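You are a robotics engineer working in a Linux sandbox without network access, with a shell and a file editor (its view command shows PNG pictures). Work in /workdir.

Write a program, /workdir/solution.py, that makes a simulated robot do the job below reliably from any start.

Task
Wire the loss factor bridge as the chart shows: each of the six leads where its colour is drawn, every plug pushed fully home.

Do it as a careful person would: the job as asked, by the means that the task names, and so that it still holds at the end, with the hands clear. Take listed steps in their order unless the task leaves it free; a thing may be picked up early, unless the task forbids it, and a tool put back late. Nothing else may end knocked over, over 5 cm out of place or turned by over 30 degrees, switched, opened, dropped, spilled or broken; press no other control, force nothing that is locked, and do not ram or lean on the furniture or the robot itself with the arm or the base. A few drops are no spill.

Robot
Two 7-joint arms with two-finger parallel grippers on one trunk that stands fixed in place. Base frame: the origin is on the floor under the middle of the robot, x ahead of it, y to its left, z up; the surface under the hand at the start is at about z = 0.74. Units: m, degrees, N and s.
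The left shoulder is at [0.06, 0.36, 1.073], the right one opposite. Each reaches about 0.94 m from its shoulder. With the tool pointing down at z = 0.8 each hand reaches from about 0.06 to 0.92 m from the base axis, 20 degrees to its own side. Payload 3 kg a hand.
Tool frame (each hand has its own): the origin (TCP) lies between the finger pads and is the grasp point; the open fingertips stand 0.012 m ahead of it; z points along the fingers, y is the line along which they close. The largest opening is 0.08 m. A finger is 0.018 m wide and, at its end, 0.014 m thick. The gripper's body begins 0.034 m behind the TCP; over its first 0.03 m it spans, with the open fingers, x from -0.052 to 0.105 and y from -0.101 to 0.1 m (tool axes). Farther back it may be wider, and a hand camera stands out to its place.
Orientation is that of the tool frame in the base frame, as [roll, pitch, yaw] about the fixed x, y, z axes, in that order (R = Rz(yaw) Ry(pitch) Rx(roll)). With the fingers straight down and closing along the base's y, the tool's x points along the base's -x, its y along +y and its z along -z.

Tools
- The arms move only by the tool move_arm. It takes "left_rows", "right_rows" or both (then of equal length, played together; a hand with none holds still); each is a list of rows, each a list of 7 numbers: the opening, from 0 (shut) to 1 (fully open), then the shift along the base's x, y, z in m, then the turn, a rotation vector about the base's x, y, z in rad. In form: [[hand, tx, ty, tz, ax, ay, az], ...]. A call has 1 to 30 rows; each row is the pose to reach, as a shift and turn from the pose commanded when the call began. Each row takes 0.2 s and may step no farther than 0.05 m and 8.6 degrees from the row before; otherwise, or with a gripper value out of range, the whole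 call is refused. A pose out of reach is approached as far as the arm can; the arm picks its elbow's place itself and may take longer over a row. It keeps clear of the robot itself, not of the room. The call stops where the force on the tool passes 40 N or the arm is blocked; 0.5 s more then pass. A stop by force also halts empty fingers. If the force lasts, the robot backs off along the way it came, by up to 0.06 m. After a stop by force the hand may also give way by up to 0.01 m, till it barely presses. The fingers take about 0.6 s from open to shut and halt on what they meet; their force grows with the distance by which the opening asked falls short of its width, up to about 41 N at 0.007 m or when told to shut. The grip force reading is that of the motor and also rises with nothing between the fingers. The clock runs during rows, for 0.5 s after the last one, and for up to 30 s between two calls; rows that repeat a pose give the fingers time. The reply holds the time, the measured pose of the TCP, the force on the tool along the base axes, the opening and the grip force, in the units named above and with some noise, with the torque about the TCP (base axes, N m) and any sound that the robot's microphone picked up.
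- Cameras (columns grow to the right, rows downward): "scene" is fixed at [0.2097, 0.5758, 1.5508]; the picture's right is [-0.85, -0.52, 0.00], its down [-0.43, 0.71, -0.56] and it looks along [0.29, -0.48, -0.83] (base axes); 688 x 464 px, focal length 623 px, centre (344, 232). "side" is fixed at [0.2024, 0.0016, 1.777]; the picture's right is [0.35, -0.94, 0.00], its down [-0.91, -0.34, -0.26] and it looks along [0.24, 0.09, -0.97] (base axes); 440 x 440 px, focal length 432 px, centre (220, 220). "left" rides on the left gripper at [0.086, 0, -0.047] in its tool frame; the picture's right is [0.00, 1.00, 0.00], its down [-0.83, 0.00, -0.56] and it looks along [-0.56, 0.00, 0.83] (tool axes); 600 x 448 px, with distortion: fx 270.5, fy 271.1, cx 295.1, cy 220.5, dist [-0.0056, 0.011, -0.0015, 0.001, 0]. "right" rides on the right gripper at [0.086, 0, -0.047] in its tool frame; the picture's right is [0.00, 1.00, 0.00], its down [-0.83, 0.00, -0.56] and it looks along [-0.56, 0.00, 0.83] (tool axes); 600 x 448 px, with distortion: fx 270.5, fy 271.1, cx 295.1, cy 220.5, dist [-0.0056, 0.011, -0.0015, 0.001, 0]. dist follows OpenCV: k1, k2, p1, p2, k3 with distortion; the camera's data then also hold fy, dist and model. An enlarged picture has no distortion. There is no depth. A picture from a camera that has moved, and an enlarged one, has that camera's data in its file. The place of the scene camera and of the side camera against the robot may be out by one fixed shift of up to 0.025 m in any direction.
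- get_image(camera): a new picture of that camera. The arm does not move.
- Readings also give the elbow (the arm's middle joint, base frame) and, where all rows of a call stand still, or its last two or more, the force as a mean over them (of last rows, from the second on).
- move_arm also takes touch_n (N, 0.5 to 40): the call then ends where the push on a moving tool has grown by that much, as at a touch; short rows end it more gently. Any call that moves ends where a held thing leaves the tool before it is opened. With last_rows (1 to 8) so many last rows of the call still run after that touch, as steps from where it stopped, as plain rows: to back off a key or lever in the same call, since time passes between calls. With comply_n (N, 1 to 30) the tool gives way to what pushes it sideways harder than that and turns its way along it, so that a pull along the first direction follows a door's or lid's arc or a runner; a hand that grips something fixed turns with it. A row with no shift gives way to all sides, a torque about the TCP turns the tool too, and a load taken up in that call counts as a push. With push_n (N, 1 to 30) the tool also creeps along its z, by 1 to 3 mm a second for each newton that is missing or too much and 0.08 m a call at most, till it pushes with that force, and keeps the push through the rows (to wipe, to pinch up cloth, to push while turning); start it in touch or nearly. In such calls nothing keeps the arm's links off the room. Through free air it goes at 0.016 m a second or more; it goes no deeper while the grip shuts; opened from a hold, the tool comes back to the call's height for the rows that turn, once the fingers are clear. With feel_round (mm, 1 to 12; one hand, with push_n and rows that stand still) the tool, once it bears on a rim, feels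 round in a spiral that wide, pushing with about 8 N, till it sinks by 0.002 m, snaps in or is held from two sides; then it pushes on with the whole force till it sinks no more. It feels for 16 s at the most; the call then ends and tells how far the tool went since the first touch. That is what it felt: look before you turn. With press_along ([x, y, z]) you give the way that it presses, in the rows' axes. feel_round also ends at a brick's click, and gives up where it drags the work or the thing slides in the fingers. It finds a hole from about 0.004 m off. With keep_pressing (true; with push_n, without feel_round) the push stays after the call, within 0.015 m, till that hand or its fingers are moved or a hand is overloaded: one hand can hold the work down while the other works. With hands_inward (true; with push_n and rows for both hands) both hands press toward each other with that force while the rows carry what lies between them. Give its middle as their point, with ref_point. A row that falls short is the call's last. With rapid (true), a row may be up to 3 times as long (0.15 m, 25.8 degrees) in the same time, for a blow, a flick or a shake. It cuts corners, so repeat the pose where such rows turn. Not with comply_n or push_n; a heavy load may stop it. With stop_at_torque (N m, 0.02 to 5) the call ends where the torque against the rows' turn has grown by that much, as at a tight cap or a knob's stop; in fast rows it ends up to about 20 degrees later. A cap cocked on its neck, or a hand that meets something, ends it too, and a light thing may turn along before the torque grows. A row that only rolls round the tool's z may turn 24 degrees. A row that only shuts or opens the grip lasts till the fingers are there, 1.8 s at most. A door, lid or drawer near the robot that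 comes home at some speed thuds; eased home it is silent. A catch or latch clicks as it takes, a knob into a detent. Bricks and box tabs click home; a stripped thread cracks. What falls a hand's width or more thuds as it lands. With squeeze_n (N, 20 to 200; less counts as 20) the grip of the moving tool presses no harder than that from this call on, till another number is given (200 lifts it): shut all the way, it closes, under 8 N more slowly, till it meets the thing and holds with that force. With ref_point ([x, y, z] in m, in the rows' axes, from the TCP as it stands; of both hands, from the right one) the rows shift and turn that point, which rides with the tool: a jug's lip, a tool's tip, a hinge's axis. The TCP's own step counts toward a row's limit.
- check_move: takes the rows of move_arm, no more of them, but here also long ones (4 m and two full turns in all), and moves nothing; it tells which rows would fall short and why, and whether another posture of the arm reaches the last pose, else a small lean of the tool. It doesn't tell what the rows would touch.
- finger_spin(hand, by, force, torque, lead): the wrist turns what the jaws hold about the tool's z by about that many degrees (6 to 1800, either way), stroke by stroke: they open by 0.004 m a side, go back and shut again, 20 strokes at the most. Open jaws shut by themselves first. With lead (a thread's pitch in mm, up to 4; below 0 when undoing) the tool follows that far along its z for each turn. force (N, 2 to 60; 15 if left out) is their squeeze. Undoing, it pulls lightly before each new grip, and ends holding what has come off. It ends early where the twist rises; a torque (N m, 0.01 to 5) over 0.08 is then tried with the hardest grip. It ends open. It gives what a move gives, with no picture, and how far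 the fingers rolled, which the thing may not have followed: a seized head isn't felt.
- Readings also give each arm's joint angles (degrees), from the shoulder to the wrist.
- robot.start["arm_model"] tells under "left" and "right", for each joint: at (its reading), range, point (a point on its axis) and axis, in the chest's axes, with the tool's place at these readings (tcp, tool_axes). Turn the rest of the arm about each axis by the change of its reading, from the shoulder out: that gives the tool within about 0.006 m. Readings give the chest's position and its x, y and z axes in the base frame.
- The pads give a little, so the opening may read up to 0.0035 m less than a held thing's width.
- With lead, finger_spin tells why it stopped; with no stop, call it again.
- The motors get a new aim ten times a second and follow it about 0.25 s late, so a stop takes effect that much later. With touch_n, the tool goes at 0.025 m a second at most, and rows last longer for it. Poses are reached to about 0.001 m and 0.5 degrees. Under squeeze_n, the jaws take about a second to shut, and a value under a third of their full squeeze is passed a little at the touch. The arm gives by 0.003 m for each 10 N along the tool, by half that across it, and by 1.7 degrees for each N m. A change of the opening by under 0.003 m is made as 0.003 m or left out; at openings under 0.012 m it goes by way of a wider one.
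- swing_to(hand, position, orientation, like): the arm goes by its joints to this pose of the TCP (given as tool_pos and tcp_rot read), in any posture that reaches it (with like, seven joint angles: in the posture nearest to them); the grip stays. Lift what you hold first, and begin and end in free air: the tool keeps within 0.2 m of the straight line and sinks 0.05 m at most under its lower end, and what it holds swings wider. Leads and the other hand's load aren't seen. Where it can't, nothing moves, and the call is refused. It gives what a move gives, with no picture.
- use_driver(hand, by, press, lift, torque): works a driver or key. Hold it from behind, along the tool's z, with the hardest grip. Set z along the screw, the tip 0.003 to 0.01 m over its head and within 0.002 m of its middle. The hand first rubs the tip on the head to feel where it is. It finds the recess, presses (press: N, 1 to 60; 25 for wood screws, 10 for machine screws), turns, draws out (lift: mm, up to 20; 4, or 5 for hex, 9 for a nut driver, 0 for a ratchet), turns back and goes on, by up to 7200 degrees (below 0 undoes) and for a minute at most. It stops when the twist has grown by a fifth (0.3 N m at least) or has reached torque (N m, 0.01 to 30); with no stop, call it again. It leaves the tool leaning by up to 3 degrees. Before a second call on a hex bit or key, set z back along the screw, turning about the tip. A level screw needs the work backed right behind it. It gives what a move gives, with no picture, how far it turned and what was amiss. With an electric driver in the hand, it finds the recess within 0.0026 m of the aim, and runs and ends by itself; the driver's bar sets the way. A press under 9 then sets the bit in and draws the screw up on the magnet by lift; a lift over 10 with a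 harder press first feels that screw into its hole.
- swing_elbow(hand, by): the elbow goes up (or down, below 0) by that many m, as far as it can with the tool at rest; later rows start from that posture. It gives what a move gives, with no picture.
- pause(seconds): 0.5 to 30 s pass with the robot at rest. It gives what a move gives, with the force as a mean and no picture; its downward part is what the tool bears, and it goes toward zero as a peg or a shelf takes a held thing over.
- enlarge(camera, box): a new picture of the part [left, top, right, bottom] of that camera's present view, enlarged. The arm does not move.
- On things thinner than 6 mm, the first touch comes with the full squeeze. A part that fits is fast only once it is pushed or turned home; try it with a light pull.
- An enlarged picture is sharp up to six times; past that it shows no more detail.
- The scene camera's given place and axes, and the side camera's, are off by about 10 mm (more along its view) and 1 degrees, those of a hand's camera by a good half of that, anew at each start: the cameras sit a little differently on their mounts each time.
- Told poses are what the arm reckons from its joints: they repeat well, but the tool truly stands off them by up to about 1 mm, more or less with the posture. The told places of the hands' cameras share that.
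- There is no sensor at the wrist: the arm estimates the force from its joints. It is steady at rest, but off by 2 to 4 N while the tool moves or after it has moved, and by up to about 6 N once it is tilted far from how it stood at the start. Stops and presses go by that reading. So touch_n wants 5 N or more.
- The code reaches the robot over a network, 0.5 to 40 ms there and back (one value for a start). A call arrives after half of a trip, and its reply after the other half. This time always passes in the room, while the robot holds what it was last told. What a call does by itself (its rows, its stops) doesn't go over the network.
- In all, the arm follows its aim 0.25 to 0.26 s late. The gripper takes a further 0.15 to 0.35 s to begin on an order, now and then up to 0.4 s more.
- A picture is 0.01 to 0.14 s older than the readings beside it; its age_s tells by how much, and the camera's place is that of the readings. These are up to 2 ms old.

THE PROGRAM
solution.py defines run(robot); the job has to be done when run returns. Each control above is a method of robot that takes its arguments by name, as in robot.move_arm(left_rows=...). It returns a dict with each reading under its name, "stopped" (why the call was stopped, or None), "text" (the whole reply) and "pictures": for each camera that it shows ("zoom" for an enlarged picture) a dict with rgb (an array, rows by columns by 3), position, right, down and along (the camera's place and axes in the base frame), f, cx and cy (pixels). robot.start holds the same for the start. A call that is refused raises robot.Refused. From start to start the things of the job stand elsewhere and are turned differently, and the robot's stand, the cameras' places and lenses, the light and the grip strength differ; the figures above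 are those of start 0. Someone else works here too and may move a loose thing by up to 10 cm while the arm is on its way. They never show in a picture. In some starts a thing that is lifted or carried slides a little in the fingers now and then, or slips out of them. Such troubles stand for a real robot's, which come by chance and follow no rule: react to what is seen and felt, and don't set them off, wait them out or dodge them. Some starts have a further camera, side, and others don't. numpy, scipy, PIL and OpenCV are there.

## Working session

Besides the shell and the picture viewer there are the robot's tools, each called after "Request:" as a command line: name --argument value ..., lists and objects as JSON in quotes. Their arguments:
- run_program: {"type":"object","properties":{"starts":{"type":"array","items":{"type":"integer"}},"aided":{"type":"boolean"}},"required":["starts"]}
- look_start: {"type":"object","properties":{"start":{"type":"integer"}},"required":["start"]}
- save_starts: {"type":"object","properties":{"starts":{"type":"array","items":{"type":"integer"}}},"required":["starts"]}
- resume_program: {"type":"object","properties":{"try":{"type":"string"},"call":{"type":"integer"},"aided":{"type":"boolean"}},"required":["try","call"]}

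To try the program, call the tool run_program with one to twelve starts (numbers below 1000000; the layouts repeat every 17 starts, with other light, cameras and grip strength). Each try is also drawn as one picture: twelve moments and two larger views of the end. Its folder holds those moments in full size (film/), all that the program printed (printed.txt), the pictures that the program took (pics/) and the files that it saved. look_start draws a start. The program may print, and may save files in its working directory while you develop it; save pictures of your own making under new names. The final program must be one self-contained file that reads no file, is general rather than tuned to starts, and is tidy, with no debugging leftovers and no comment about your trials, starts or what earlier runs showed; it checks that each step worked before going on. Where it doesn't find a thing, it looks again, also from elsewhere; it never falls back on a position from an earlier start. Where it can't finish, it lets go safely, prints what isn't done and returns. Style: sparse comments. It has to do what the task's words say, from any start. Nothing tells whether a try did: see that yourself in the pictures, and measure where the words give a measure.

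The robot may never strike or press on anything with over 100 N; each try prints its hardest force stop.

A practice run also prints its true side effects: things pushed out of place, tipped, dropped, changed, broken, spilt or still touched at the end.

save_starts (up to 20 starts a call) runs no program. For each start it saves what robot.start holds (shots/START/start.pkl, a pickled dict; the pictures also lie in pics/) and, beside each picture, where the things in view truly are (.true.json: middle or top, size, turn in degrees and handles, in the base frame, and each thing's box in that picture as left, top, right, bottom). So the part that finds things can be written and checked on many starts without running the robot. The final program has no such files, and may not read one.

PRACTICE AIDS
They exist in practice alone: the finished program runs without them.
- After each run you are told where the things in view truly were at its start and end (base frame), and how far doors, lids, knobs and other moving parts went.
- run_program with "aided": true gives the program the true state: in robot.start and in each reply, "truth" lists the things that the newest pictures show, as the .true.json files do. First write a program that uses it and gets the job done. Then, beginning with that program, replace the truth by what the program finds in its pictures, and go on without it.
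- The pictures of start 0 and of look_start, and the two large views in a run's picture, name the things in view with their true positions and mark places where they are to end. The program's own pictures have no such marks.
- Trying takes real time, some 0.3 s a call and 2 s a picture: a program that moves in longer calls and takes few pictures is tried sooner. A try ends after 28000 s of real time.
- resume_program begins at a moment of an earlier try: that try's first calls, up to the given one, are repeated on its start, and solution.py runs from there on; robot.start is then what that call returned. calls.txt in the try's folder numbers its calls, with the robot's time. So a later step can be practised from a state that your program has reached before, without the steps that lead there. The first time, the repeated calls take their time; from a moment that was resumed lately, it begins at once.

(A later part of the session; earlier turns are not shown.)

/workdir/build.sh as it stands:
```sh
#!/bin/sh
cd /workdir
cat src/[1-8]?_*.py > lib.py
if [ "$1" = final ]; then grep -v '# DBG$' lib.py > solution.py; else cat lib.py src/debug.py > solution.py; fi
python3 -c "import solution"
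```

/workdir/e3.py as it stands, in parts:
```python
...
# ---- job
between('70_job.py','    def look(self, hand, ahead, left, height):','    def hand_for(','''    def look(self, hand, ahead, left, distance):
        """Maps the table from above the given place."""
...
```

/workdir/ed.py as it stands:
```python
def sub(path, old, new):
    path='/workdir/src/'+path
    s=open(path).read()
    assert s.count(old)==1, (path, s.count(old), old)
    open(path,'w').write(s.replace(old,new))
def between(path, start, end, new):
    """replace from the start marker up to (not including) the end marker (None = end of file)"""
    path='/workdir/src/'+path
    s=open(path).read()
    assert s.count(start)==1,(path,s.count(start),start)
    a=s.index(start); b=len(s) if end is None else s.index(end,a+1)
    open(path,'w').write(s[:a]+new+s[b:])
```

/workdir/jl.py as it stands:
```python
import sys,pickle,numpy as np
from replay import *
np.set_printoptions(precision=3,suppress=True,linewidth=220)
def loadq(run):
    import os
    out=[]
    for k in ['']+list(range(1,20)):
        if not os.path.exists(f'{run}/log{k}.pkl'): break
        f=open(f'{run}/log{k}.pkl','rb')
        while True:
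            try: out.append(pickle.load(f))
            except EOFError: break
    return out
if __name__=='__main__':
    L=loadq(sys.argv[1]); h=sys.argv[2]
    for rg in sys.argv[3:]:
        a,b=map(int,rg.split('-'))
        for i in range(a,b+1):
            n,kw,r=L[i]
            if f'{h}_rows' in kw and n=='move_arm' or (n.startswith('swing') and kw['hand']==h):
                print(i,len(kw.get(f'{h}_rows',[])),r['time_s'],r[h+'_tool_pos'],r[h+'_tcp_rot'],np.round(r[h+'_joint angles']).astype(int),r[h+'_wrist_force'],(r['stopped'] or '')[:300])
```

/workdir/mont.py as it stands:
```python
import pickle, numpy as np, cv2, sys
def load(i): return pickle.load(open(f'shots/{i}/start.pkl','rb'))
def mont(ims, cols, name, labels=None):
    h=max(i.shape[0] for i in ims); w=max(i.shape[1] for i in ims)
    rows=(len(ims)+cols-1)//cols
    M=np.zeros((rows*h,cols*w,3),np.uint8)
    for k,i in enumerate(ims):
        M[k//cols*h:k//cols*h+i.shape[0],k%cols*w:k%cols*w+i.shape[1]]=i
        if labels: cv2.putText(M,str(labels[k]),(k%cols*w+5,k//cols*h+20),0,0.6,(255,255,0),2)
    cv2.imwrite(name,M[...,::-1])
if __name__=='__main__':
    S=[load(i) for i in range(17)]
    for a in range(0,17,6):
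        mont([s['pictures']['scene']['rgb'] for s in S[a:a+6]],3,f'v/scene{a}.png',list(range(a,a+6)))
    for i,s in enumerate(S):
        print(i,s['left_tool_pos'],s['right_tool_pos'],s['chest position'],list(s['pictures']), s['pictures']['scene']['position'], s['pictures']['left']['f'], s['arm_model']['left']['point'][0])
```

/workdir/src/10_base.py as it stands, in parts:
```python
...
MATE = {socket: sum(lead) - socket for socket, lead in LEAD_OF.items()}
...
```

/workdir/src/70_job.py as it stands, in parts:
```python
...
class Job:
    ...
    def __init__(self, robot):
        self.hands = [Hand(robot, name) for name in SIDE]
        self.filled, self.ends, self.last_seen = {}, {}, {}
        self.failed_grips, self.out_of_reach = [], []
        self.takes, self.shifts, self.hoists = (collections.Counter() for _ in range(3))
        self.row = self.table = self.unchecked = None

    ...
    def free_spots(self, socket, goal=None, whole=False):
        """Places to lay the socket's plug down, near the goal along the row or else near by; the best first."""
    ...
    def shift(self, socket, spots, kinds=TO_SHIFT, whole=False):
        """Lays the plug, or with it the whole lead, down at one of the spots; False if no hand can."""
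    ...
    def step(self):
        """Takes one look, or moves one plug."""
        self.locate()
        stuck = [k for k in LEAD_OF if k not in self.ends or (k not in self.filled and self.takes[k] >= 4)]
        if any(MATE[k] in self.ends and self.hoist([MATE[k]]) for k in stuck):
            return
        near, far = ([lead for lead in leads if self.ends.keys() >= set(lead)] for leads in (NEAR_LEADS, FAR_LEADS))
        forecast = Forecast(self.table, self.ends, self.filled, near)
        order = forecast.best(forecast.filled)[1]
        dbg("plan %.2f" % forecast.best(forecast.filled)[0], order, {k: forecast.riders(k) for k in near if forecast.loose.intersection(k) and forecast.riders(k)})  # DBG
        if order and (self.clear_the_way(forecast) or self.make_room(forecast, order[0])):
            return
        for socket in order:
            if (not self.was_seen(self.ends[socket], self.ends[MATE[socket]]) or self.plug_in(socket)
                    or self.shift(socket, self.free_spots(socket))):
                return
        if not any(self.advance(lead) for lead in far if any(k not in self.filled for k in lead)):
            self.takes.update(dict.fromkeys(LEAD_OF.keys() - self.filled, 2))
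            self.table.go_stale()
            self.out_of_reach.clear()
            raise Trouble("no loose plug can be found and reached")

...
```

```bash
cd /workdir && grep -c "cannot shift" runs/01[89]*/dbg.txt runs/02*/dbg.txt | grep -v ":0"; cat src/60_hand.py
```

```text
runs/019_start38/dbg.txt:25
runs/019_start46/dbg.txt:4
runs/019_start50/dbg.txt:1
runs/021_start12/dbg.txt:2
runs/022_start33/dbg.txt:2
runs/024_start77/dbg.txt:15
runs/024_start80/dbg.txt:4
runs/024_start84/dbg.txt:1


TUG_N = 12


class Hand(Arm):
    """An arm with the skills to take a plug, carry it, lay it down and push it into a socket."""

    def __init__(self, robot, name):
        super().__init__(robot, name)
        self.colour = self.held = self.taken = None

    def confirm(self, reached):
        if self.held and self.read("finger_gap") < 0.010:
            self.held = None
            raise Trouble(f"the {self.colour} plug slipped out of the {self.name} hand")
        if not reached:
            raise Trouble(f"the {self.name} arm did not get through: {self.reply['stopped'] or 'out of reach'}")

    def move(self, waypoints, **options):
        self.confirm(self.follow(waypoints, **options))

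    def carry(self, waypoints):
        """Moves slowly, and stops where a cable holds the hand back."""
        self.confirm(self.travel(waypoints, step=0.03, touch_n=TUG_N))

    def cramp(self, position, angles):
        """A cost for working so close to the shoulder that the elbow cannot stay out."""
        return 35 * max(EASY_STRETCH - self.stretch(position, angles), 0)

    def effort(self, grip, goal):
        """A cost for taking the plug to a goal: the hand works best on its own side."""
        return self.cramp(grip.hover(), grip.angles) - self.side * (grip.position + goal)[1]

    def held_plug(self):
        return Plug(self.colour, self.at() + self.axes() @ self.held[0], self.axes() @ self.held[1])

    def take(self, grip):
        """From above the plug: comes down round it, or round its cable, and shuts."""
        self.move([(grip.position + 0.022 * UP, grip.angles)], gap=grip.gap, step=0.025)
        if not self.go(grip.position, grip.angles, step=0.005, touch_n=8):
            if np.linalg.norm(self.at() - grip.position) > 0.003:
                raise Trouble(f"the fingers could not come down round the {grip.plug.colour} lead")
            self.go(self.position + 0.001 * UP)
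        self.go(gap=0.0, rest=2)
        dbg("   gap", self.read("finger_gap"), self.read("grasp_force"), self.at() - grip.position, self.force())  # DBG
        if not grip.widths[0] < self.read("finger_gap") < grip.widths[1]:
            self.go(gap=grip.gap, rest=2)
            raise Trouble(f"the {grip.plug.colour} lead was not gripped well")
        if not isinstance(grip, Tow):
            self.colour, self.held, self.taken = grip.plug.colour, grip.held(), grip.plug

    def tow(self, grip, end):
        way = [grip.position + 0.01 * grip.back + 0.005 * UP, grip.position + 0.04 * grip.back + 0.02 * UP,
               end - 0.015 * grip.back + 0.016 * UP, end]
        self.carry([(position, None) for position in way])
        dbg("   towed", self.read("finger_gap"), self.force())  # DBG
        self.release(grip.gap)

    def release(self, gap=0.026, back=0.0):
        self.held = None
        self.go(gap=gap, rest=2)
        clear = self.position - max(back, 0) * self.row.inward
        self.carry([(clear, None), (clear + 0.06 * UP, None)])

    def give_way(self):
        """After a stop, yields to whatever pulls or pushes on the hand."""
        if self.reply["stopped"] and np.linalg.norm(self.force()) > 6:
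            self.go(self.position + 0.025 * unit(self.force()), step=0.01, touch_n=TUG_N)

    def rise(self):
        """Lifts the empty hand off the table, fingers down, so that no cable stays on them."""
        self.go(gap=max(self.gap, 0.026))
        self.carry([(np.r_[self.position[:2], TRAVEL_Z], (self.angles[0], min(self.angles[1], 10), 0))])

    def lay_down(self):
        """Lowers the held plug till it or a fingertip is on the table, and gives it as it lies."""
        plug = self.held_plug()
        lowest = min(plug.world(PLUG_BODY)[:, 2].min(), (self.at() + FINGER @ self.axes().T)[:, 2].min() - 0.001)
        target = self.position - (lowest - TABLE_Z - 0.0015) * UP
        self.follow([(target + 0.015 * UP, None)], step=0.02)
        self.go(target, step=0.005, touch_n=7)
        return Plug(plug.colour, np.r_[plug.middle[:2], LYING_Z], heading(plug.yaw))

    def measure_held(self):
        """Looks at how the plug sits in the fingers. Its height shows by its width, which changes with its roll."""
        guess = self.held_plug()
        view = self.close_up([guess.along(-0.005), guess.along(PIN_TIP)], 0.011)

        def fit(shift, roll):
            return fit_plug(view, guess.moved(shift, roll=roll), (0.004, 0.001, 0.003, 0.02, 0.08), hand_covers(self))

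        rough = closest(fit(shift, 0) for shift in np.arange(-0.012, 0.013, 0.004)).plug
        slid = (rough.middle - guess.middle) @ guess.axis
        plug, body, pin, _ = closest(fit(slid, roll) for roll in np.radians(np.arange(-22.5, 22, 2.5)))
        d = plug.middle - guess.middle  # DBG
        dbg("   held: along %.1f across %.1f up %.1f yaw %.1f pitch %.1f agree %.2f %.2f roll %.0f" % (d @ guess.axis * 1000, d @ guess.across * 1000, d[2] * 1000, plug.yaw - guess.yaw, plug.pitch, body, pin, np.degrees(plug.roll)))  # DBG
        if body < 0.45 or pin < 0.45:
            raise Trouble(f"the {self.colour} plug does not sit well in the fingers")
        self.held = (plug.middle - self.at()) @ self.axes(), plug.axis @ self.axes()

    def front_of(self, socket):
        """Two poses from which the hand, with a plug in it, sees the socket's hole."""
        angles = (self.row.yaw, GRIP_TILT, 0)
        return [(self.row.place(-0.125, SOCKET_SPOTS[socket] + 0.045 * self.side, CARRY_Z), angles),
                (self.row.place(-0.100, SOCKET_SPOTS[socket], CARRY_Z - 0.022), angles)]

    def find_hole(self, socket):
        """Sights the socket's hole from both poses in front of it and gives its place."""
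        guess, sightings = self.row.sockets[socket], []
        for pose in self.front_of(socket):
            self.move([pose], step=0.025, rest=2)
            view = self.close_up(guess, 0.02)
            pixel = find_ring(view, guess, self.row.inward, 0.005)
            if pixel is not None:
                sightings.append((view.position, unit(view.rays(pixel)[0])))
        matrix = np.eye(3) / 0.0012 ** 2
        vector = matrix @ guess
        for origin, ray in sightings:
            weight = (np.eye(3) - np.outer(ray, ray)) / 0.00012 ** 2
            matrix, vector = matrix + weight, vector + weight @ origin
        hole = np.linalg.solve(matrix, vector)
        dbg("   hole", len(sightings), ((hole - guess) * 1000).round(1))  # DBG
        return hole

    def pose_at(self, hole, filled):
        """The pose that holds the plug as level as there is room for, with its pin's tip at the hole."""
        plug = self.held_plug()
        for most in (10, 9, 8):
            angles = self.angles + [wrap(self.row.yaw - plug.yaw), -np.clip(plug.pitch, -most, most), 0]
            position = hole - attitude(angles) @ (self.held[0] + PIN_TIP * self.held[1])
            home = position + (PIN_LENGTH - 0.001) * self.row.inward
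            if abs(plug.pitch) < most + 3 and hand_is_clear(self.row, filled, home, angles, 0.016):
                return position, angles
        raise Trouble(f"the {self.colour} plug has slid too far in the fingers")

    def push_home(self, face):
        """Pushes in small steps till the plug snaps in; face is the TCP's place with the pin's tip at the hole."""
        inward, snapped = self.row.inward, False
        depth, push = (self.at() - face) @ inward, (self.rest_force - self.force()) @ inward
        deepest = PIN_LENGTH + min(0.003 + PIN_LENGTH - depth, 0.008)
        for _ in range(16):
            self.confirm(True)
            step = 0.002 if snapped else 0.003 if push < 12 and depth < 0.009 else 0.0015
            self.go(self.position + step * inward, pressing=True, rest=0)
            depth, push = (self.at() - face) @ inward, (self.rest_force - self.force()) @ inward
            dbg("      push %.1f mm %.1f N" % (depth * 1000, push), ((self.at() - face) * 1000).round(1), self.force(), self.reply.get("heard"))  # DBG
            was_home, snapped = snapped, snapped or "snap" in self.reply["text"]
            if was_home or push > 31 or depth > deepest or self.reply["stopped"] or (push > 14 and depth < 0.003):
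                break
        self.go(self.position - max(push - 3, 0) * 0.0003 * inward)
        return snapped, depth

    def insert(self, socket, filled):
        """Finds the hole, aims the pin at it and pushes; True if the plug snapped in without sliding in the fingers."""
        inward = self.row.inward
        for lift in (0.0, 0.0, 0.002, -0.002):
            hole = self.find_hole(socket)
            self.measure_held()
            face, angles = self.pose_at(hole + lift * UP, filled)
            self.move([(face - 0.03 * inward, angles), (face - 0.006 * inward, angles)], step=0.012)
            self.move([(face - 0.003 * inward, angles)])
            self.rest_force = self.force()
            dbg("   pre", ((self.at() - face) * 1000).round(1), self.rest_force, self.read("elbow"))  # DBG
            self.go(face + 0.007 * inward, angles, step=0.002, touch_n=7)
            dbg("   stage1", ((self.at() - face) * 1000).round(1), self.force())  # DBG
            snapped, depth = self.push_home(face)
            if snapped or depth > PIN_LENGTH - 0.001:
                self.release(back=depth - PIN_LENGTH)
                return snapped and depth < PIN_LENGTH + 0.003
            self.go(self.position - (max(depth, 0) + 0.015) * inward, step=0.004)
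        raise Trouble(f"the {self.colour} plug did not go into socket {socket + 1}")

    def pull_out(self, plug):
        grip = Grip(plug, 0, GRIP_TILT, 0, 0.0, 0.0022)
        self.take(grip)
        if not self.go(self.position - 0.036 * self.row.inward, step=0.003):
            self.release()
            raise Trouble(f"the {plug.colour} plug does not come out")
        self.confirm(True)
        grip.position = self.position
        return grip

    def push_again(self, plug, socket):
        """Takes fresh hold of a plug that is not quite home and pushes it on."""
        self.take(Grip(plug, 0, GRIP_TILT, 0, -0.006, 0.0022))
        self.rest_force = self.force()
        _, depth = self.push_home(self.at() + self.row.sockets[socket] - plug.along(PIN_TIP))
        self.release(back=depth - PIN_LENGTH)

    def seated(self, socket):
        """Looks down on the socket. Gives the plug in it, or None, and how far that stands out."""
        home = home_plug(self.row, socket)
        above = self.row.place(-0.045, SOCKET_SPOTS[socket], SOCKET_Z + 0.075)
        self.confirm(self.travel([(above, (self.row.yaw, GRIP_TILT, 0))], rest=2))
        view, covers = self.close_up(home.along(-0.008), 0.03), [instruments(self.row), *hand_covers(self)]

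        def fit(back, roll):
            return fit_plug(view, home.moved(-back, roll=roll), (0.003, 0.0007, 0.0005, 0.04, 0.02), covers)

        back = (home.middle - closest(fit(back, 0) for back in (0, 0.005, 0.010)).plug.middle) @ self.row.inward
        plug, body, *_ = closest(fit(back, roll) for roll in np.radians(np.arange(-15, 23, 7.5)))
        dbg("   seated", socket, ((plug.middle - home.middle) * 1000).round(1), "agree %.2f" % body)  # DBG
        return plug if body > 0.4 else None, (home.middle - plug.middle) @ self.row.inward
```

```bash
cd /workdir && cat src/50_grips.py src/45_cables.py
```

```text
GRIP_TILT = 35
FINGER = np.array([[x, y, z] for z, thick, half in ((0.0125, 0.0145, 0.0095), (-0.036, 0.027, 0.012))
                   for x in (-half, half) for y in (0, thick)])
PALM = block((-0.03, 0.03), (-0.102, 0.102), (-0.036, -0.10))
HAND = np.vstack([block(np.linspace(-0.03, 0.03, 9), np.linspace(-0.102, 0.102, 19), (-0.036, -0.055, -0.075, -0.10)),
                  block((-0.053,), (-0.017, 0, 0.017), (-0.044, -0.06, -0.08)),
                  block((0.073, 0.097), (-0.023, 0, 0.023), (-0.05,)), block((0.117,), (-0.023, 0, 0.023), (-0.07,)),
                  block((-0.06, 0.06), (-0.06, 0.06), (-0.14, -0.2, -0.26))])


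def fingers(gap):
    return [(FINGER + [0, gap / 2, 0]) * [1, side, 1] for side in (1, -1)]


def hand_covers(arm):
    return [arm.at() + part @ arm.axes().T for part in (*fingers(arm.read("finger_gap")), PALM)]


def instruments(row):
    return np.array([row.place(*corner) for corner in block((0, 0.11), (-0.325, 0.325), (TABLE_Z, 0.87))])


def hand_is_clear(row, filled, position, angles, gap):
    """Whether the hand keeps off the instruments, the chart and the plugs that are home."""
    points = position + np.vstack([HAND, *fingers(gap)]) @ attitude(angles).T
    ahead, left = row.local(points)
    height = points[:, 2] - TABLE_Z
    top = np.select([ahead > 0.11, ahead > 0.03, ahead > -0.001], [1.0, 0.133, 0.084], -1.0)
    if ((np.abs(left) < 0.33) & (height < top)).any():
        return False
    low = left[height < np.select([ahead > -0.042, ahead > -0.07], [0.052, 0.044], -1.0)]
    return not (np.abs(low[:, None] - SOCKET_SPOTS[list(filled)]) < 0.012).any()


def grip_kind(grip):
    return type(grip), grip.flip, grip.tilt


def tip_drop(tilt):
    return 0.012 * np.cos(np.radians(tilt)) + 0.009 * np.sin(np.radians(tilt))


class Grip:
    """A way to take a lying plug: from behind (flip 0) or from its pin's side (flip 180), offset along it."""

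    widths = (0.0125, 0.0175)
    offsets = (-0.006, -0.011, -0.002, 0.0005, 0.006, 0.011)

    def __init__(self, plug, flip, tilt, skew, offset, clearance):
        self.plug, self.flip, self.tilt, self.skew, self.offset = plug, flip, tilt, skew, offset
        self.clearance, self.traps, self.room = clearance, False, np.inf
        self.angles = np.array([wrap(plug.yaw + flip + skew), tilt, 0.0])
        self.gap = 0.025 + 0.0005 * abs(skew)
        self.position = plug.along(offset)
        sag = np.clip(self.position[2] - LYING_Z, 0, 0.005)  # a plug that rests on a cable sinks with it
        self.position[2] = max(self.position[2] - sag, LYING_Z - 0.0007) - PLUG_RADIUS + clearance + tip_drop(tilt)
        self.cost = (3 * bool(flip) + (GRIP_TILT - tilt) / 20 + abs(skew) / 10 + 60 * abs(offset + 0.006)
                     + 0.1 * (clearance > 0.003))

    def hover(self):
        return self.position - 0.04 * heading(self.angles[0]) + 0.06 * UP

    def is_clear(self, row, filled):
        return hand_is_clear(row, filled, self.position, self.angles, self.gap)

    def held(self):
        """The plug as it will sit in the tool frame once the jaws have squared it."""
        axis = heading(self.angles[0] - self.flip) * np.cos(np.radians(self.plug.pitch)) + self.plug.axis[2] * UP
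        middle = self.plug.along(self.offset) - self.offset * axis
        return (middle - self.position) @ attitude(self.angles), axis @ attitude(self.angles)

    def can_bring(self, there):
        return not self.traps or there.distance(self.plug) < 0.13

    def pose_for(self, there, side):
        """The hand's pose when the plug lies there."""
        angles = (there.yaw + self.flip * side, self.tilt, 0)
        return there.middle - attitude(angles) @ self.held()[0], angles

    def under_fingers(self, inner):
        spread = np.arange(inner, self.gap / 2 + 0.0165, 0.002)
        patch = block(np.arange(-0.011, 0.0151, 0.002), np.r_[spread, -spread], (0,))
        return Plug(None, self.position, heading(self.angles[0])).world(patch)

    def on_plugs(self, table, points):
        share = 0.0
        for other in table.plugs:
            if 0.012 < other.distance(self.plug) < 0.25 and other.score > SURE:
                s, t = (points - other.middle) @ other.axis, np.abs((points - other.middle) @ other.across)
                share += np.mean((s > -0.03) & (s < 0.031) & (t < np.where(np.abs(s + 0.002) < 0.019, 0.009, 0.004)))
        return 60 * share + 3 * (share > 0)

    def weigh(self, table, crossings):
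        """Adds a cost for what lies where the fingers come down, and for a cable that they would trap."""
        points = self.under_fingers(0.0105 + 0.00025 * abs(self.skew))
        cables = np.mean(table.kinds(points) >= 0) * (12 if self.clearance < 0.003 else 3)
        cover = table.cover(self.plug, self.offset - 0.012, self.offset + 0.012)
        self.room = min(crossings, default=np.inf)
        self.traps = table.cover(self.plug, -1, self.offset + 0.012) > 0.002 or self.room < 0.012
        self.cost += cables + self.on_plugs(table, points) + 4 * self.traps + 100 * cover


class RearGrip(Grip):
    """A grip that leaves enough of the plug free to push it home, and leans with a plug that does not lie level."""

    offsets = Grip.offsets[:4]

    def __init__(self, plug, flip, tilt, *rest):
        super().__init__(plug, flip, tilt + np.sign(plug.pitch) * np.clip(abs(plug.pitch) - 4, 0, 6), *rest)
        self.tilt = tilt


class Tow(Grip):
    """A way to take a plug's cable, further back, and tow the plug out."""

    widths = (0.0003, 0.006)

    def __init__(self, plug, flip, tilt, course, k):
        self.plug, self.flip, self.tilt, self.behind = plug, flip, tilt, 0.005 * k
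        self.traps, self.room = False, np.inf
        self.back = unit(course[k + 2] - course[k - 2])
        self.angles, self.gap = np.array([wrap(yaw_of(-self.back) + flip), tilt, 0.0]), 0.014
        self.position = np.r_[course[k, :2], TABLE_Z + tip_drop(tilt) - 0.0005]
        self.cost = 2.5 + 3 * bool(flip) + abs(tilt - 22) / 40 + 0.08 * abs(k - 4) + 3 * (1 + self.back @ plug.axis)

    def can_bring(self, there):
        move = there.middle - self.plug.middle
        back = move @ self.back
        return 0.05 < back < min(self.room - 0.02, 0.25) and np.linalg.norm(move - back * self.back) < min(back, 0.08)

    def pose_for(self, there, side):
        return self.position + (there.middle - self.plug.middle) * [1, 1, 0] + 0.004 * UP, self.angles

    def weigh(self, table, crossings):
        self.room = min(crossings[crossings > self.behind], default=np.inf) - self.behind
        points = self.under_fingers(0.001)
        kinds = table.kinds(points)
        aside = np.abs((points - self.position) @ heading(self.angles[0] + 90))
        own = kinds == COLOURS.index(self.plug.colour)
        clutter = np.where(own, aside > 0.005, kinds >= 0)
        self.cost += (70 * clutter.mean() + self.on_plugs(table, points) + 4 * np.mean(kinds == UNSEEN)
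                      + 3 * (1 - own[aside < 0.002].mean()) + 5 * (self.room < 0.09))


def best_grip(table, filled, plug, kind, failed):
    """The cheapest grip of a kind (class, flip, tilt) with the hand clear of the instruments, or None."""
    if kind[0] is Tow:
        course = table.trace(plug)
        grips = [Tow(plug, *kind[1:], course, k) for k in range(3, len(course) - 2)]
    else:
        grips = [kind[0](plug, *kind[1:], skew, offset, clearance) for skew in range(-28, 29, 7)
                 for offset in kind[0].offsets for clearance in (0.0022, 0.0045)]
    crossings = table.crossings(plug)
    for grip in grips:
        grip.weigh(table, crossings)
        for old in failed:
            distance = np.linalg.norm((old.position - grip.position)[:2])
            if old.widths == grip.widths and distance < 0.02:
                grip.cost += 1.5 + 2 * (distance < 0.004 and old.tilt == grip.tilt)
    return next((grip for grip in sorted(grips, key=lambda grip: grip.cost) if grip.is_clear(table.row, filled)), None)


TO_PLUG_IN = (RearGrip, 0, GRIP_TILT)
FROM_BEHIND = [(Grip, 0, GRIP_TILT), (Grip, 0, 22)]
TO_SHIFT = list(itertools.product((Grip, Tow), (0, 180), (GRIP_TILT, 22, 10)))


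CABLE_LENGTH = 0.45
SHARES = np.linspace(0, 1, 45)[:, None]
BLEND = np.array([1, 5, 10, 10, 5, 1]) * SHARES ** np.arange(6) * (1 - SHARES) ** np.arange(5, -1, -1)


def cable_between(first, second):
    """The likely course, seen from above, of a lead's cable between its two plugs."""
    a, b = first.along(PLUG_TAIL)[:2], second.along(PLUG_TAIL)[:2]
    back_a, back_b = -first.axis[:2], -second.axis[:2]
    back = (back_a + back_b) / 2
    wide = unit(b - a) * max(0.03 - 0.12 * np.linalg.norm(b - a), 0)
    curves = np.array([BLEND @ [a, a + 0.3 * depth * back_a, 0.75 * a + 0.25 * b + depth * back - wide,
                                0.25 * a + 0.75 * b + depth * back + wide, b + 0.3 * depth * back_b, b]
                       for depth in np.arange(0.02, 0.36, 0.01)])
    return curves[np.abs(np.linalg.norm(np.diff(curves, axis=1), axis=2).sum(1) - CABLE_LENGTH).argmin()]


def chance_of_cover(cable, plug):
    """How likely a cable that is foreseen along this course will lie over or close beside the plug."""
    run = np.r_[0, np.linalg.norm(np.diff(cable, axis=0), axis=1).cumsum()]
    doubt = 0.012 + 0.12 * np.minimum(run, run[-1] - run)
    body = np.array([plug.along(s)[:2] for s in (-0.02, -0.005, 0.01)])
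    distance = np.linalg.norm(cable[:, None] - body, axis=2).min(1)
    return float((np.minimum(0.02 / doubt, 1) * np.exp(-(np.maximum(distance - 0.013, 0) / doubt) ** 2)).max())


def encloses(cable, plug):
    return cv2.pointPolygonTest(cable.astype(np.float32), tuple(map(float, plug.middle[:2])), False) > 0


def home_plug(row, socket):
    return Plug(WIRING[LEAD_OF[socket]], row.sockets[socket] - 0.016 * row.inward, row.inward)


def span(first, second):
    return float(np.linalg.norm(first.along(PLUG_TAIL) - second.along(PLUG_TAIL)))


def on_its_side(row, socket, plug, other_socket, other):
    """How far a plug lies to that side of another on which its socket is; below zero they have changed sides."""
    return (row.local(plug.middle)[1] - row.local(other.middle)[1]) * np.sign(other_socket - socket)


class Forecast:
    """Foresees which loose plugs the cables will come to lie on, and the order that spares them best."""

    def __init__(self, table, ends, filled, leads):
        self.table, self.row, self.ends, self.filled, self.leads = table, table.row, ends, frozenset(filled), leads
        self.loose = set(itertools.chain(*leads)) - self.filled
        for name in ("cable", "cover", "strain", "riders", "best"):
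            setattr(self, name, functools.cache(getattr(self, name)))

    def with_end(self, socket, plug):
        other = Forecast(self.table, {**self.ends, socket: plug}, self.filled, self.leads)
        other.riders = self.riders
        return other

    def end(self, socket, is_home):
        return home_plug(self.row, socket) if is_home else self.ends[socket]

    def cable(self, lead, done):
        return cable_between(*(self.end(socket, socket in done) for socket in lead))

    def cover(self, socket, lead, done):
        plug, cable = self.ends[socket], self.cable(lead, done)
        grip = Grip(plug, 0, GRIP_TILT, 0, -0.006, 0.0022)
        if done and self.row.local(plug.middle)[0] > -0.1 and not grip.is_clear(self.row, done):
            return max(0.5, chance_of_cover(cable, plug))
        chance = max(chance_of_cover(cable, plug), 0.15 * len(done) * encloses(cable, plug))
        return chance * (0.3 if done == self.filled.intersection(lead) else 1.0)

    def risk(self, socket, leads, done):
        return sum(self.cover(socket, lead, done.intersection(lead)) for lead in leads if socket not in lead)

    def strain(self, socket, mate_is_home):
        """A cost for twisting the lead or dragging its other plug along."""
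        home, mate = home_plug(self.row, socket), self.end(MATE[socket], mate_is_home)
        margin = on_its_side(self.row, socket, home, MATE[socket], mate)
        return 0.6 * (margin < 0) + 0.4 * (margin < 0.035) + 1.0 * (span(home, mate) > CABLE_LENGTH + 0.01)

    def riders(self, lead):
        """The loose plugs of leads that lie over this one, and that it would drag along."""
        plugs = [self.ends[socket] for socket in self.loose.intersection(lead)]
        kinds = set(itertools.chain(*map(self.table.lying_over, plugs)))
        return {socket for socket in self.loose.difference(lead) if COLOURS.index(self.ends[socket].colour) in kinds
                and min(map(self.ends[socket].distance, plugs)) < 0.2}

    def best(self, done):
        """The least cost of bringing the other plugs home, and the order for that."""
        plans, loose = [], self.loose - done
        for socket in loose:
            lead = LEAD_OF[socket]
            cost, order = self.best(done | {socket})
            cost += self.risk(socket, self.leads, done) + self.strain(socket, MATE[socket] in done)
            cost += 0.2 * sum(self.risk(other, [lead], done | {socket}) for other in loose)
            cost -= 0.0005 * socket * len(done)
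            cost += 1.5 * bool(self.riders(lead) - done) * self.ends[socket].distance(self.end(socket, True))
            plans.append((cost, [socket, *order]))
        return min(plans, default=(0.0, []))

    def in_the_way(self, socket):
        """Whether any lead will at some time lie round or near this socket's plug."""
        states = [(lead, self.filled.union(done).intersection(lead))
                  for lead in self.leads for done in (lead[:1], lead[1:], lead)]
        return any(self.cover(socket, lead, done) > 0.1 or encloses(self.cable(lead, done), self.ends[socket])
                   for lead, done in states)
```

```bash
cd /workdir && for a in "019 46" "019 50" "022 33" "024 80" "024 84" "024 83"; do python3 sm.py $a; done; cat sm.py | head -40
```

```text
019_start46 s 68:P0l 115:P3l 156:P2l 204:P5r 268:P6r(-90°) 310:P4r 357:P10r 398:P8r 449:S1r(-8,-36,40°>-12,-4) 483:P7r 538:P1l [584! cannot shift 11] [584! cannot shift 9] [584! cannot shift 11] 595:S9l(3,41,30°>-10,40) <180/35/21 c5> [627! cannot shift 11] 632:S9l(-9,42,45°>-26,4) 637:<LIFT> 691:S11r(-26,4,-45°>-10,-15) 735:P9r(75°) 784:T11r(-8,-10,60°>-10,-22) <0/10/0 c4> <gap3.2> 808:P11r N=12 [886! All six leads are wired.] real 1806 sim 1222.4
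019_start50 62:S9l(-3,39,25°>-10,42) 85:P0l 123:P3l 161:P2l 203:S6l(-12,2,-30°>-14,9) 234:P8r 284:P5l 325:P6l 375:P4r 437:P10r [485! cannot shift 1] 496:S7r(-8,-38,-80°>-14,9) 501:<LIFT> 555:P1l <gap15.5> 611:P7r(-70°) 674:S9l(-9,43,30°>-22,-12) 679:<LIFT> 722:P11r 763:P9r [769! the yellow plug slipped out of the right hand] sx3 800:P9r(95°) N=12 [887! All six leads are wired.] real 1641 sim 1205.0
022_start33 62:S9l(-3,39,25°>-10,42) 85:P0l 125:P3l 163:P2l 204:S6l(-12,2,-30°>-14,9) 234:P8r 284:P5l 326:P6l 377:P4r 438:P10r [487! cannot shift 1] 498:S7r(-8,-38,-80°>-14,9) 503:<LIFT> [505! the blue plug slipped out of the right hand] [521! cannot shift 1] 532:S7r(-10,-38,-95°>-14,9) 537:<LIFT> 595:P1l 649:P7r <gap16.0> 711:S9l(-9,43,30°>-22,-12) 716:<LIFT> 769:P11l 829:P9r N=12 [940! All six leads are wired.] real 1640 sim 1274.6
024_start80 sx6 94:P0l 139:P3l 177:P2l 224:P5r 286:P6r(-100°) 327:P4r 373:P10r 413:P8r 463:S1r(-8,-36,40°>-12,-4) 498:P7r 551:P1l [594! cannot shift 11] [594! cannot shift 9] [594! cannot shift 11] 605:S9l(3,41,30°>-10,40) <180/35/21 c5> [642! cannot shift 11] 653:S9l(-9,42,45°>-10,-15) 658:<LIFT> 700:P11r 747:P9r(85°) N=12 [830! All six leads are wired.] real 1628 sim 1150.2
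024_start84 62:S9l(-3,39,25°>-10,42) 85:P0l 121:P3l 159:P2l 200:S6l(-12,2,-30°>-14,9) 232:P8r 284:P5l 324:P6l 373:P4r 430:P10r [474! cannot shift 1] 485:S7r(-8,-38,-80°>-14,9) 490:<LIFT> 546:P1l 599:P7r 665:S9l(-9,43,30°>-22,-12) 670:<LIFT> 722:P11l 776:P9r N=12 [864! All six leads are wired.] real 1689 sim 1207.4
024_start83 70:S9r(-20,27,0°>-10,33) 118:S11r(-20,20,-5°>-14,14) 148:P0l 190:P3l 229:P2l 283:P5r 346:P6r(-100°) 387:P4r 426:P10r 465:P8r 511:S1r(-9,-31,-15°>-26,2) 541:P7r 597:P1l(65°) 657:S9l(-10,33,15°>-22,-8) 662:<LIFT> 703:P11r 750:P9r(80°) N=12 [834! All six leads are wired.] real 1603 sim 1152.0
import sys,re,glob
# short summary of dbg logs: sm.py 012 [start]
for f in sorted(glob.glob(f'runs/{sys.argv[1]}_start{sys.argv[2] if len(sys.argv)>2 else "*"}/dbg.txt')):
    out=[]
    for l in open(f):
        m=re.match(r'\[(\d+)\] +(.*)',l)
        if not m: continue
        n,t=m.groups()
        if g:=re.match(r'PLUG \w+ \[ *(\S+) +(\S+) *\] (\S+) -> (\d+) (\w)',t): out.append(f'{n}:P{g[4]}{g[5]}'+(f'({g[3]}°)' if abs(int(g[3]))>60 else ''))
        elif g:=re.match(r'(SHIFT|PULL) (\d+) \w+ \[ *(\S+) +(\S+) *\] (\S+) -> \[ *(\S+) +(\S+) *\] (\w)',t):
            c=lambda v:round(float(v)*100)
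            out.append(f'{n}:{"T" if g[1]=="PULL" else "S"}{g[2]}{g[8]}({c(g[3])},{c(g[4])},{g[5]}°>{c(g[6])},{c(g[7])})')
        elif t.startswith('search'): out.append('s')
        elif t.startswith('!!') and 'filled' not in t: out.append(f'[{n}{t[1:90].strip()}]')
        elif t.startswith('!! filled'): out.append('N=%d'%len(re.findall(r'\d+',t)))
        elif t.startswith(('cannot come','lost posture','REFUSED','LIFT')): out.append(f'{n}:<{t[:17]}>')
        elif g:=re.match(r"grip \('(\w+)', (\S+), (\S+), (\S+), .*(True|False), (\S+)\)",t):
            if float(g[6])>3.2 or g[2]!='0': out.append(f'<{g[2]}/{g[3]}/{g[4]} c{float(g[6]):.0f}{"t" if g[5]=="True" else ""}>')
        elif g:=re.match(r'gap (\S+)',t):
            if not 0.0138<float(g[1])<0.0155: out.append(f'<gap{float(g[1])*1000:.1f}>')
        elif t.startswith('real'): out.append(t)
    o=[]
    for x in out:
        if o and o[-1][0]==x: o[-1][1]+=1
        else: o.append([x,1])
    print(f.split('/')[1],' '.join(x+(f'x{k}' if k>1 else '') for x,k in o)[:1500])
```

```bash
cd /workdir && grep -n "seated\|held:" runs/024_start83/dbg.txt | tail -18; cat lp.py | head -30
```

```text
183:[614]    held: along 0.5 across 0.1 up -1.2 yaw 0.3 pitch -0.2 agree 1.00 1.00 roll 0
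194:[631]    seated 1 [0.3 0.2 1.2] agree 1.00
210:[720]    held: along 1.7 across -0.1 up -3.8 yaw -0.2 pitch -3.0 agree 1.00 1.00 roll -5
221:[736]    seated 11 [0.5 0.2 0.7] agree 1.00
229:[767]    held: along 1.6 across -0.1 up -1.9 yaw -0.9 pitch 1.2 agree 1.00 1.00 roll 2
238:[782]    seated 9 [ 0.8 -0.   0.8] agree 1.00
239:[795]    seated 0 [0.2 0.3 0.9] agree 1.00
240:[797]    seated 1 [ 0.2 -0.   1.1] agree 1.00
241:[799]    seated 2 [0.5 0.1 0.5] agree 0.94
242:[801]    seated 3 [0.6 0.3 0.8] agree 1.00
243:[812]    seated 11 [0.5 0.2 0.7] agree 1.00
244:[814]    seated 10 [0.5 0.2 0.4] agree 1.00
245:[816]    seated 9 [0.7 0.  0.9] agree 1.00
246:[818]    seated 8 [0.5 0.4 0.6] agree 1.00
247:[820]    seated 7 [0.5 0.6 0.4] agree 1.00
248:[822]    seated 6 [0.8 0.2 0.1] agree 1.00
249:[824]    seated 5 [0.6 0.4 0.3] agree 1.00
250:[826]    seated 4 [0.6 0.2 0.8] agree 1.00
import sys
from jl import *
from mont import mont
# lp.py run:call ... -> the last picture at or before each call ('end' = film end); L suffix = last table look
ims=[];lab=[];C={}
for a in sys.argv[1:]:
    r,c=a.split(':'); run='runs/%s_start%s'%tuple(r.split('.'))
    if c=='end':
        import glob; im=cv2.imread(sorted(glob.glob(run+'/film/*'))[-1])[...,::-1]; ims.append(cv2.resize(im,(600,int(600*im.shape[0]/im.shape[1])))[:448]); lab.append(a); continue
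    L=C.setdefault(run,None) or loadq(run); C[run]=L
    look=c.endswith('L'); i=min(int(c.rstrip('L')),len(L)-1)
    while not (L[i][2]['pictures'] and (not look or L[i][1].get('box')==[70,0,530,345])): i-=1
    ims.append(cv2.imdecode(list(L[i][2]['pictures'].values())[0]['rgb'],1)); lab.append(f'{r}:{i}')
mont(ims,min(3,len(ims)),'v/a.png',lab)
```

```bash
cd /workdir && python3 lp.py 024.83:812 024.83:816
```

```text
(no output)
```

View /workdir/v/a.png

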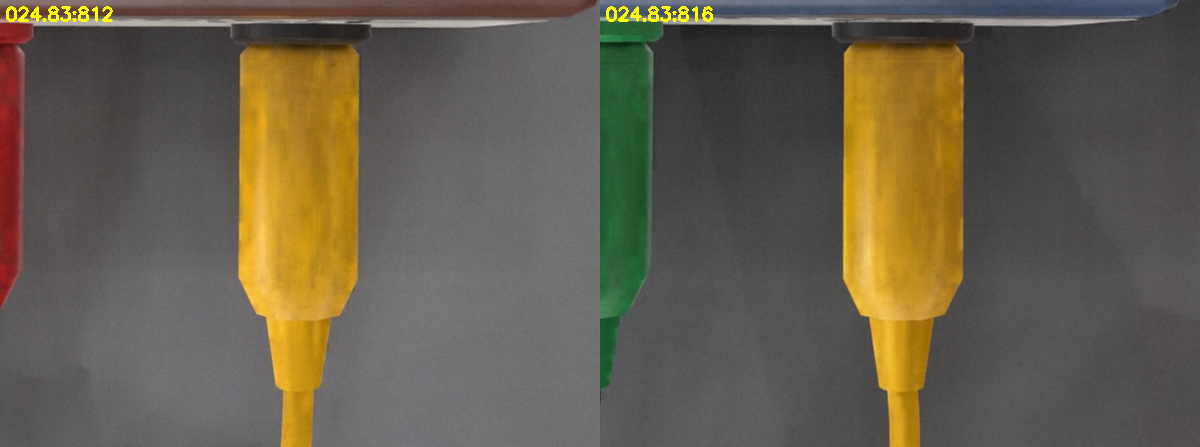

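```bash
cd /workdir && cp -r src src_old6 && python3 - <<'E'
from ed import *
sub('70_job.py','''                    or self.shift(socket, self.free_spots(socket))):
                return
        if not any(''','''                    or self.shift(socket, self.free_spots(socket))):
                return
            self.takes[socket] += 2 * (MATE[socket] in self.filled)
        if not any(''')
E
sed -i 's/self\.takes/self.attempts/g' src/70_job.py && grep -n "attempts" src/70_job.py && ./build.sh final && python3 tidy.py; ./build.sh
```

```text
18:        self.attempts, self.shifts, self.hoists = (collections.Counter() for _ in range(3))
184:        self.attempts[socket] += MATE[socket] in self.filled
266:            self.attempts[socket] = 0
375:        stuck = [k for k in LEAD_OF if k not in self.ends or (k not in self.filled and self.attempts[k] >= 4)]
388:            self.attempts[socket] += 2 * (MATE[socket] in self.filled)
390:            self.attempts.update(dict.fromkeys(LEAD_OF.keys() - self.filled, 2))
never read: []
unused in pose_for {'side'}
1705 lines
['# The sockets from left to right: capacitor 0-2, source 3-5, bridge 6-9, specimen 10-11.', "# Views of the sockets for the calibration: the hand's yaw, tilt and roll, the distance and the lift in the picture.", "# A fitted plug, the shares of its body's and pin's rim that agree with the picture, and how closely they do.", 'sag = np.clip(self.position[2] - LYING_Z, 0, 0.005)  # a plug that rests on a cable sinks with it', "# Where along the row the far leads' plugs wait, clear of the other leads: the outer plug first.", 'plug.score = min(plug.score, UNSURE)  # a plug that is seen again gets a new entry']
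```

Request:
run_program --starts '[77,38,111,106]'

```text
start 77: the program ran to its end; ended at 1401 s after 993 calls; force stops 0; side effects: none; picture: runs/025_start77/film.png
truly, at the start (base frame, m): yellow test lead middle [0.447, 0.439, 0.743]; yellow test plug middle [0.585, 0.401, 0.748], turned -119.0 degrees; yellow test plug middle [0.553, 0.343, 0.748], turned -119.0 degrees; red test lead middle [0.436, 0.174, 0.745]; red test plug middle [0.544, 0.257, 0.748], turned -71.0 degrees; red test plug middle [0.582, 0.204, 0.748], turned -66.0 degrees; black test lead middle [0.441, 0.125, 0.744]; black test plug middle [0.577, 0.077, 0.748], turned -120.0 degrees; black test plug middle [0.545, 0.029, 0.748], turned -118.0 degrees; green test lead middle [0.413, -0.053, 0.743]; green test plug middle [0.553, -0.022, 0.748], turned -91.0 degrees; green test plug middle [0.552, -0.088, 0.748], turned -91.0 degrees; red test lead middle [0.4, -0.191, 0.743]; red test plug middle [0.539, -0.158, 0.748], turned -90.0 degrees; red test plug middle [0.539, -0.224, 0.748], turned -90.0 degrees; blue test lead middle [0.484, -0.312, 0.743]
truly, at the end (base frame, m): yellow test lead middle [0.476, -0.208, 0.766]; yellow test plug middle [0.611, -0.27, 0.78], turned 90.0 degrees; yellow test plug middle [0.611, -0.143, 0.78], turned 90.0 degrees; red test lead middle [0.479, 0.216, 0.756]; red test plug middle [0.611, 0.302, 0.78], turned -90.0 degrees; red test plug middle [0.611, 0.147, 0.78], turned -90.0 degrees; black test lead middle [0.487, 0.107, 0.755]; black test plug middle [0.611, 0.218, 0.78], turned -90.0 degrees; black test plug middle [0.611, -0.017, 0.78], turned -90.0 degrees; green test lead middle [0.478, -0.015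, 0.755]; green test plug middle [0.611, 0.059, 0.78], turned -90.0 degrees; green test plug middle [0.611, -0.101, 0.78], turned -90.0 degrees; red test lead middle [0.504, -0.059, 0.761]; red test plug middle [0.611, 0.103, 0.78], turned -89.0 degrees; red test plug middle [0.611, -0.224, 0.78], turned -90.0 degrees; blue test lead middle [0.502, 0.103, 0.76]
[481] the red plug slipped out of the right hand
[993] All six leads are wired.

start 38: the program ran to its end; ended at 1473 s after 1029 calls; force stops 0; side effects: none; picture: runs/025_start38/film.png
truly, at the start (base frame, m): yellow test lead middle [0.504, 0.42, 0.743]; yellow test plug middle [0.646, 0.438, 0.748], turned -96.0 degrees; yellow test plug middle [0.639, 0.373, 0.748], turned -96.0 degrees; red test lead middle [0.407, 0.169, 0.743]; red test plug middle [0.551, 0.191, 0.748], turned -94.0 degrees; red test plug middle [0.541, 0.124, 0.748], turned -89.0 degrees; black test lead middle [0.51, 0.148, 0.744]; black test plug middle [0.653, 0.14, 0.748], turned -106.0 degrees; black test plug middle [0.634, 0.077, 0.748], turned -99.0 degrees; green test lead middle [0.474, -0.021, 0.744]; green test plug middle [0.618, 0.021, 0.748], turned -86.0 degrees; green test plug middle [0.607, -0.035, 0.748], turned -78.0 degrees; red test lead middle [0.525, -0.107, 0.744]; red test plug middle [0.672, -0.1, 0.748], turned -99.0 degrees; red test plug middle [0.652, -0.163, 0.748], turned -92.0 degrees; blue test lead middle [0.425, -0.154, 0.743]
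truly, at the end (base frame, m): yellow test lead middle [0.575, -0.159, 0.76]; yellow test plug middle [0.711, -0.093, 0.78], turned -90.0 degrees; yellow test plug middle [0.711, -0.22, 0.78], turned -90.0 degrees; red test lead middle [0.613, 0.241, 0.76]; red test plug middle [0.711, 0.352, 0.78], turned -90.0 degrees; red test plug middle [0.711, 0.197, 0.78], turned -91.0 degrees; black test lead middle [0.599, 0.175, 0.757]; black test plug middle [0.711, 0.268, 0.78], turned -90.0 degrees; black test plug middle [0.711, 0.033, 0.78], turned -91.0 degrees; green test lead middle [0.596, -0.005, 0.755]; green test plug middle [0.711, 0.109, 0.78], turned -90.0 degrees; green test plug middle [0.711, -0.051, 0.78], turned -90.0 degrees; red test lead middle [0.603, -0.013, 0.764]; red test plug middle [0.711, 0.152, 0.78], turned -89.0 degrees; red test plug middle [0.711, -0.174, 0.78], turned -90.0 degrees; blue test lead middle [0.601, 0.147, 0.763]
[1029] All six leads are wired.

start 111: the program ran to its end; ended at 1174 s after 857 calls; force stops 0; side effects: none; picture: runs/025_start111/film.png
truly, at the start (base frame, m): yellow test lead middle [0.447, 0.439, 0.743]; yellow test plug middle [0.585, 0.401, 0.748], turned -119.0 degrees; yellow test plug middle [0.553, 0.343, 0.748], turned -119.0 degrees; red test lead middle [0.436, 0.174, 0.745]; red test plug middle [0.544, 0.257, 0.748], turned -71.0 degrees; red test plug middle [0.582, 0.204, 0.748], turned -66.0 degrees; black test lead middle [0.441, 0.125, 0.744]; black test plug middle [0.577, 0.077, 0.748], turned -120.0 degrees; black test plug middle [0.545, 0.029, 0.748], turned -118.0 degrees; green test lead middle [0.413, -0.053, 0.743]; green test plug middle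 [0.553, -0.022, 0.748], turned -91.0 degrees; green test plug middle [0.552, -0.088, 0.748], turned -91.0 degrees; red test lead middle [0.4, -0.191, 0.743]; red test plug middle [0.539, -0.158, 0.748], turned -90.0 degrees; red test plug middle [0.539, -0.224, 0.748], turned -90.0 degrees; blue test lead middle [0.484, -0.312, 0.743]
truly, at the end (base frame, m): yellow test lead middle [0.476, -0.204, 0.757]; yellow test plug middle [0.611, -0.143, 0.78], turned -90.0 degrees; yellow test plug middle [0.611, -0.27, 0.78], turned -90.0 degrees; red test lead middle [0.478, 0.214, 0.756]; red test plug middle [0.611, 0.302, 0.78], turned -90.0 degrees; red test plug middle [0.611, 0.147, 0.78], turned -90.0 degrees; black test lead middle [0.486, 0.103, 0.756]; black test plug middle [0.611, 0.218, 0.78], turned -90.0 degrees; black test plug middle [0.611, -0.017, 0.78], turned -90.0 degrees; green test lead middle [0.479, -0.014, 0.755]; green test plug middle [0.611, 0.059, 0.78], turned -90.0 degrees; green test plug middle [0.611, -0.101, 0.78], turned -90.0 degrees; red test lead middle [0.504, -0.06, 0.761]; red test plug middle [0.611, 0.103, 0.78], turned -90.0 degrees; red test plug middle [0.611, -0.224, 0.78], turned -90.0 degrees; blue test lead middle [0.501, 0.102, 0.762]
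[857] All six leads are wired.

start 106: the program ran to its end; ended at 1595 s after 1119 calls; force stops 0; side effects: none; picture: runs/025_start106/film.png
truly, at the start (base frame, m): yellow test lead middle [0.504, 0.42, 0.743]; yellow test plug middle [0.646, 0.438, 0.748], turned -96.0 degrees; yellow test plug middle [0.639, 0.373, 0.748], turned -96.0 degrees; red test lead middle [0.407, 0.169, 0.743]; red test plug middle [0.551, 0.191, 0.748], turned -94.0 degrees; red test plug middle [0.541, 0.124, 0.748], turned -89.0 degrees; black test lead middle [0.51, 0.148, 0.744]; black test plug middle [0.653, 0.14, 0.748], turned -106.0 degrees; black test plug middle [0.634, 0.077, 0.748], turned -99.0 degrees; green test lead middle [0.474, -0.021, 0.744]; green test plug middle [0.618, 0.021, 0.748], turned -86.0 degrees; green test plug middle [0.607, -0.035, 0.748], turned -78.0 degrees; red test lead middle [0.525, -0.107, 0.744]; red test plug middle [0.672, -0.1, 0.748], turned -99.0 degrees; red test plug middle [0.652, -0.163, 0.748], turned -92.0 degrees; blue test lead middle [0.425, -0.154, 0.743]
truly, at the end (base frame, m): yellow test lead middle [0.575, -0.152, 0.76]; yellow test plug middle [0.711, -0.093, 0.78], turned -90.0 degrees; yellow test plug middle [0.711, -0.22, 0.78], turned -90.0 degrees; red test lead middle [0.62, 0.239, 0.765]; red test plug middle [0.711, 0.352, 0.78], turned -89.0 degrees; red test plug middle [0.711, 0.197, 0.78], turned -91.0 degrees; black test lead middle [0.608, 0.18, 0.773]; black test plug middle [0.711, 0.268, 0.78], turned -90.0 degrees; black test plug middle [0.711, 0.034, 0.78], turned -91.0 degrees; green test lead middle [0.596, -0.005, 0.754]; green test plug middle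 [0.711, 0.109, 0.78], turned -90.0 degrees; green test plug middle [0.711, -0.051, 0.78], turned -90.0 degrees; red test lead middle [0.604, -0.012, 0.762]; red test plug middle [0.711, 0.153, 0.78], turned -89.0 degrees; red test plug middle [0.711, -0.174, 0.78], turned -91.0 degrees; blue test lead middle [0.601, 0.155, 0.76]
[1119] All six leads are wired.
```

```bash
cd /workdir && python3 sm.py 025; grep "seated 9\|seated 11" runs/025_start77/dbg.txt | tail -2; ls runs/025_start77/film | tail -3
```

```text
025_start106 63:S9l(-8,37,-5°>-14,42) 85:S11l(-9,31,-5°>-14,34) 112:S7r(-17,-25,-5°>-14,-39) 138:S1r(-16,-19,30°>-14,-32) 167:P0l 215:S6l(-17,5,-70°>-12,3) 242:T3l(-10,3,-60°>-22,8) <gap2.8> 289:P3l 331:P2l(-65°) 337:S2l(-8,7,-67°>-22,8) <0/22/28 c4> 362:P2l <gap15.8> 405:P5l 444:P6l 499:P8r 537:T4r(-3,-21,-40°>-13,-15) <gap3.3> 567:P4l [604! again 4] 656:P10r 713:S1r(-15,-32,-5°>-20,2) 763:P7r 811:P1l 860:S11l(-14,34,5°>-20,2) 897:S9l(-17,36,55°>-24,12) 934:S11r(-21,2,-20°>-18,-28) 985:P9l(75°) 1037:P11r N=12 [1119! All six leads are wired.] real 1957 sim 1594.6
025_start111 65:P3l 102:P0l 142:P2l 189:P8r 239:P5l 280:P6l 329:P4r 386:P10r 434:T1r(0,-33,-15°>-14,-21) <gap2.9> 457:S7r(-2,-39,-15°>-14,-21) 496:S1l(-16,-15,40°>-14,9) 540:P1l 590:P7r(-70°) 647:S11l(-7,33,-30°>-14,9) 680:S9l(-4,39,35°>-10,14) 716:P11r 772:P9r(70°) N=12 [857! All six leads are wired.] real 1484 sim 1174.1
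025_start38 63:S9l(-8,37,-5°>-14,42) 92:S11l(-9,31,-5°>-14,34) 118:S7r(-17,-26,-5°>-14,-39) 144:S1r(-16,-19,30°>-14,-32) 173:P0l 220:T3l(-15,8,-40°>-24,10) <0/10/0 c4> <gap2.9> 243:P3l 287:P2l(-65°) 329:P5l 380:S6r(-19,10,-85°>-14,10) 420:P6l 471:P8r 509:T4r(-2,-21,-35°>-12,-16) <gap2.6> 539:P4l 604:P10r 664:S1r(-14,-31,-5°>-20,2) 712:P7r 763:P1l 816:S11l(-15,35,5°>-22,2) 853:S9l(-18,35,55°>-24,9) 889:P11r 947:P9r(85°) N=12 [1029! All six leads are wired.] real 1787 sim 1473.2
025_start77 63:P0l 114:S5r(-7,-4,0°>-22,-6) 147:P6l 191:P3l sx6 272:T2l(-1,3,-50°>-14,8) <0/22/0 c4> <gap2.9> 295:P5l 333:P2l 379:P4r 419:P8r 475:P10r [481! the red plug slipped out of the right hand] s 509:P10r(-65°) 555:T1r(0,-33,-15°>-16,-21) <gap3.1> 579:S7r(-2,-39,-15°>-14,-21) 618:S1l(-17,-15,40°>-14,9) 663:P1l 712:P7r(-75°) 770:S11l(-7,33,-30°>-13,9) 802:S9l(-4,39,35°>-24,-10) 807:<LIFT> 849:P11r 909:P9r(80°) N=12 [993! All six leads are wired.] real 1707 sim 1400.7
[974]    seated 11 [0.5 0.  0.6] agree 1.00
[978]    seated 9 [ 0.8  0.6 -0.2] agree 0.83
09_974s.png
10_1140s.png
11_1401s.png
```

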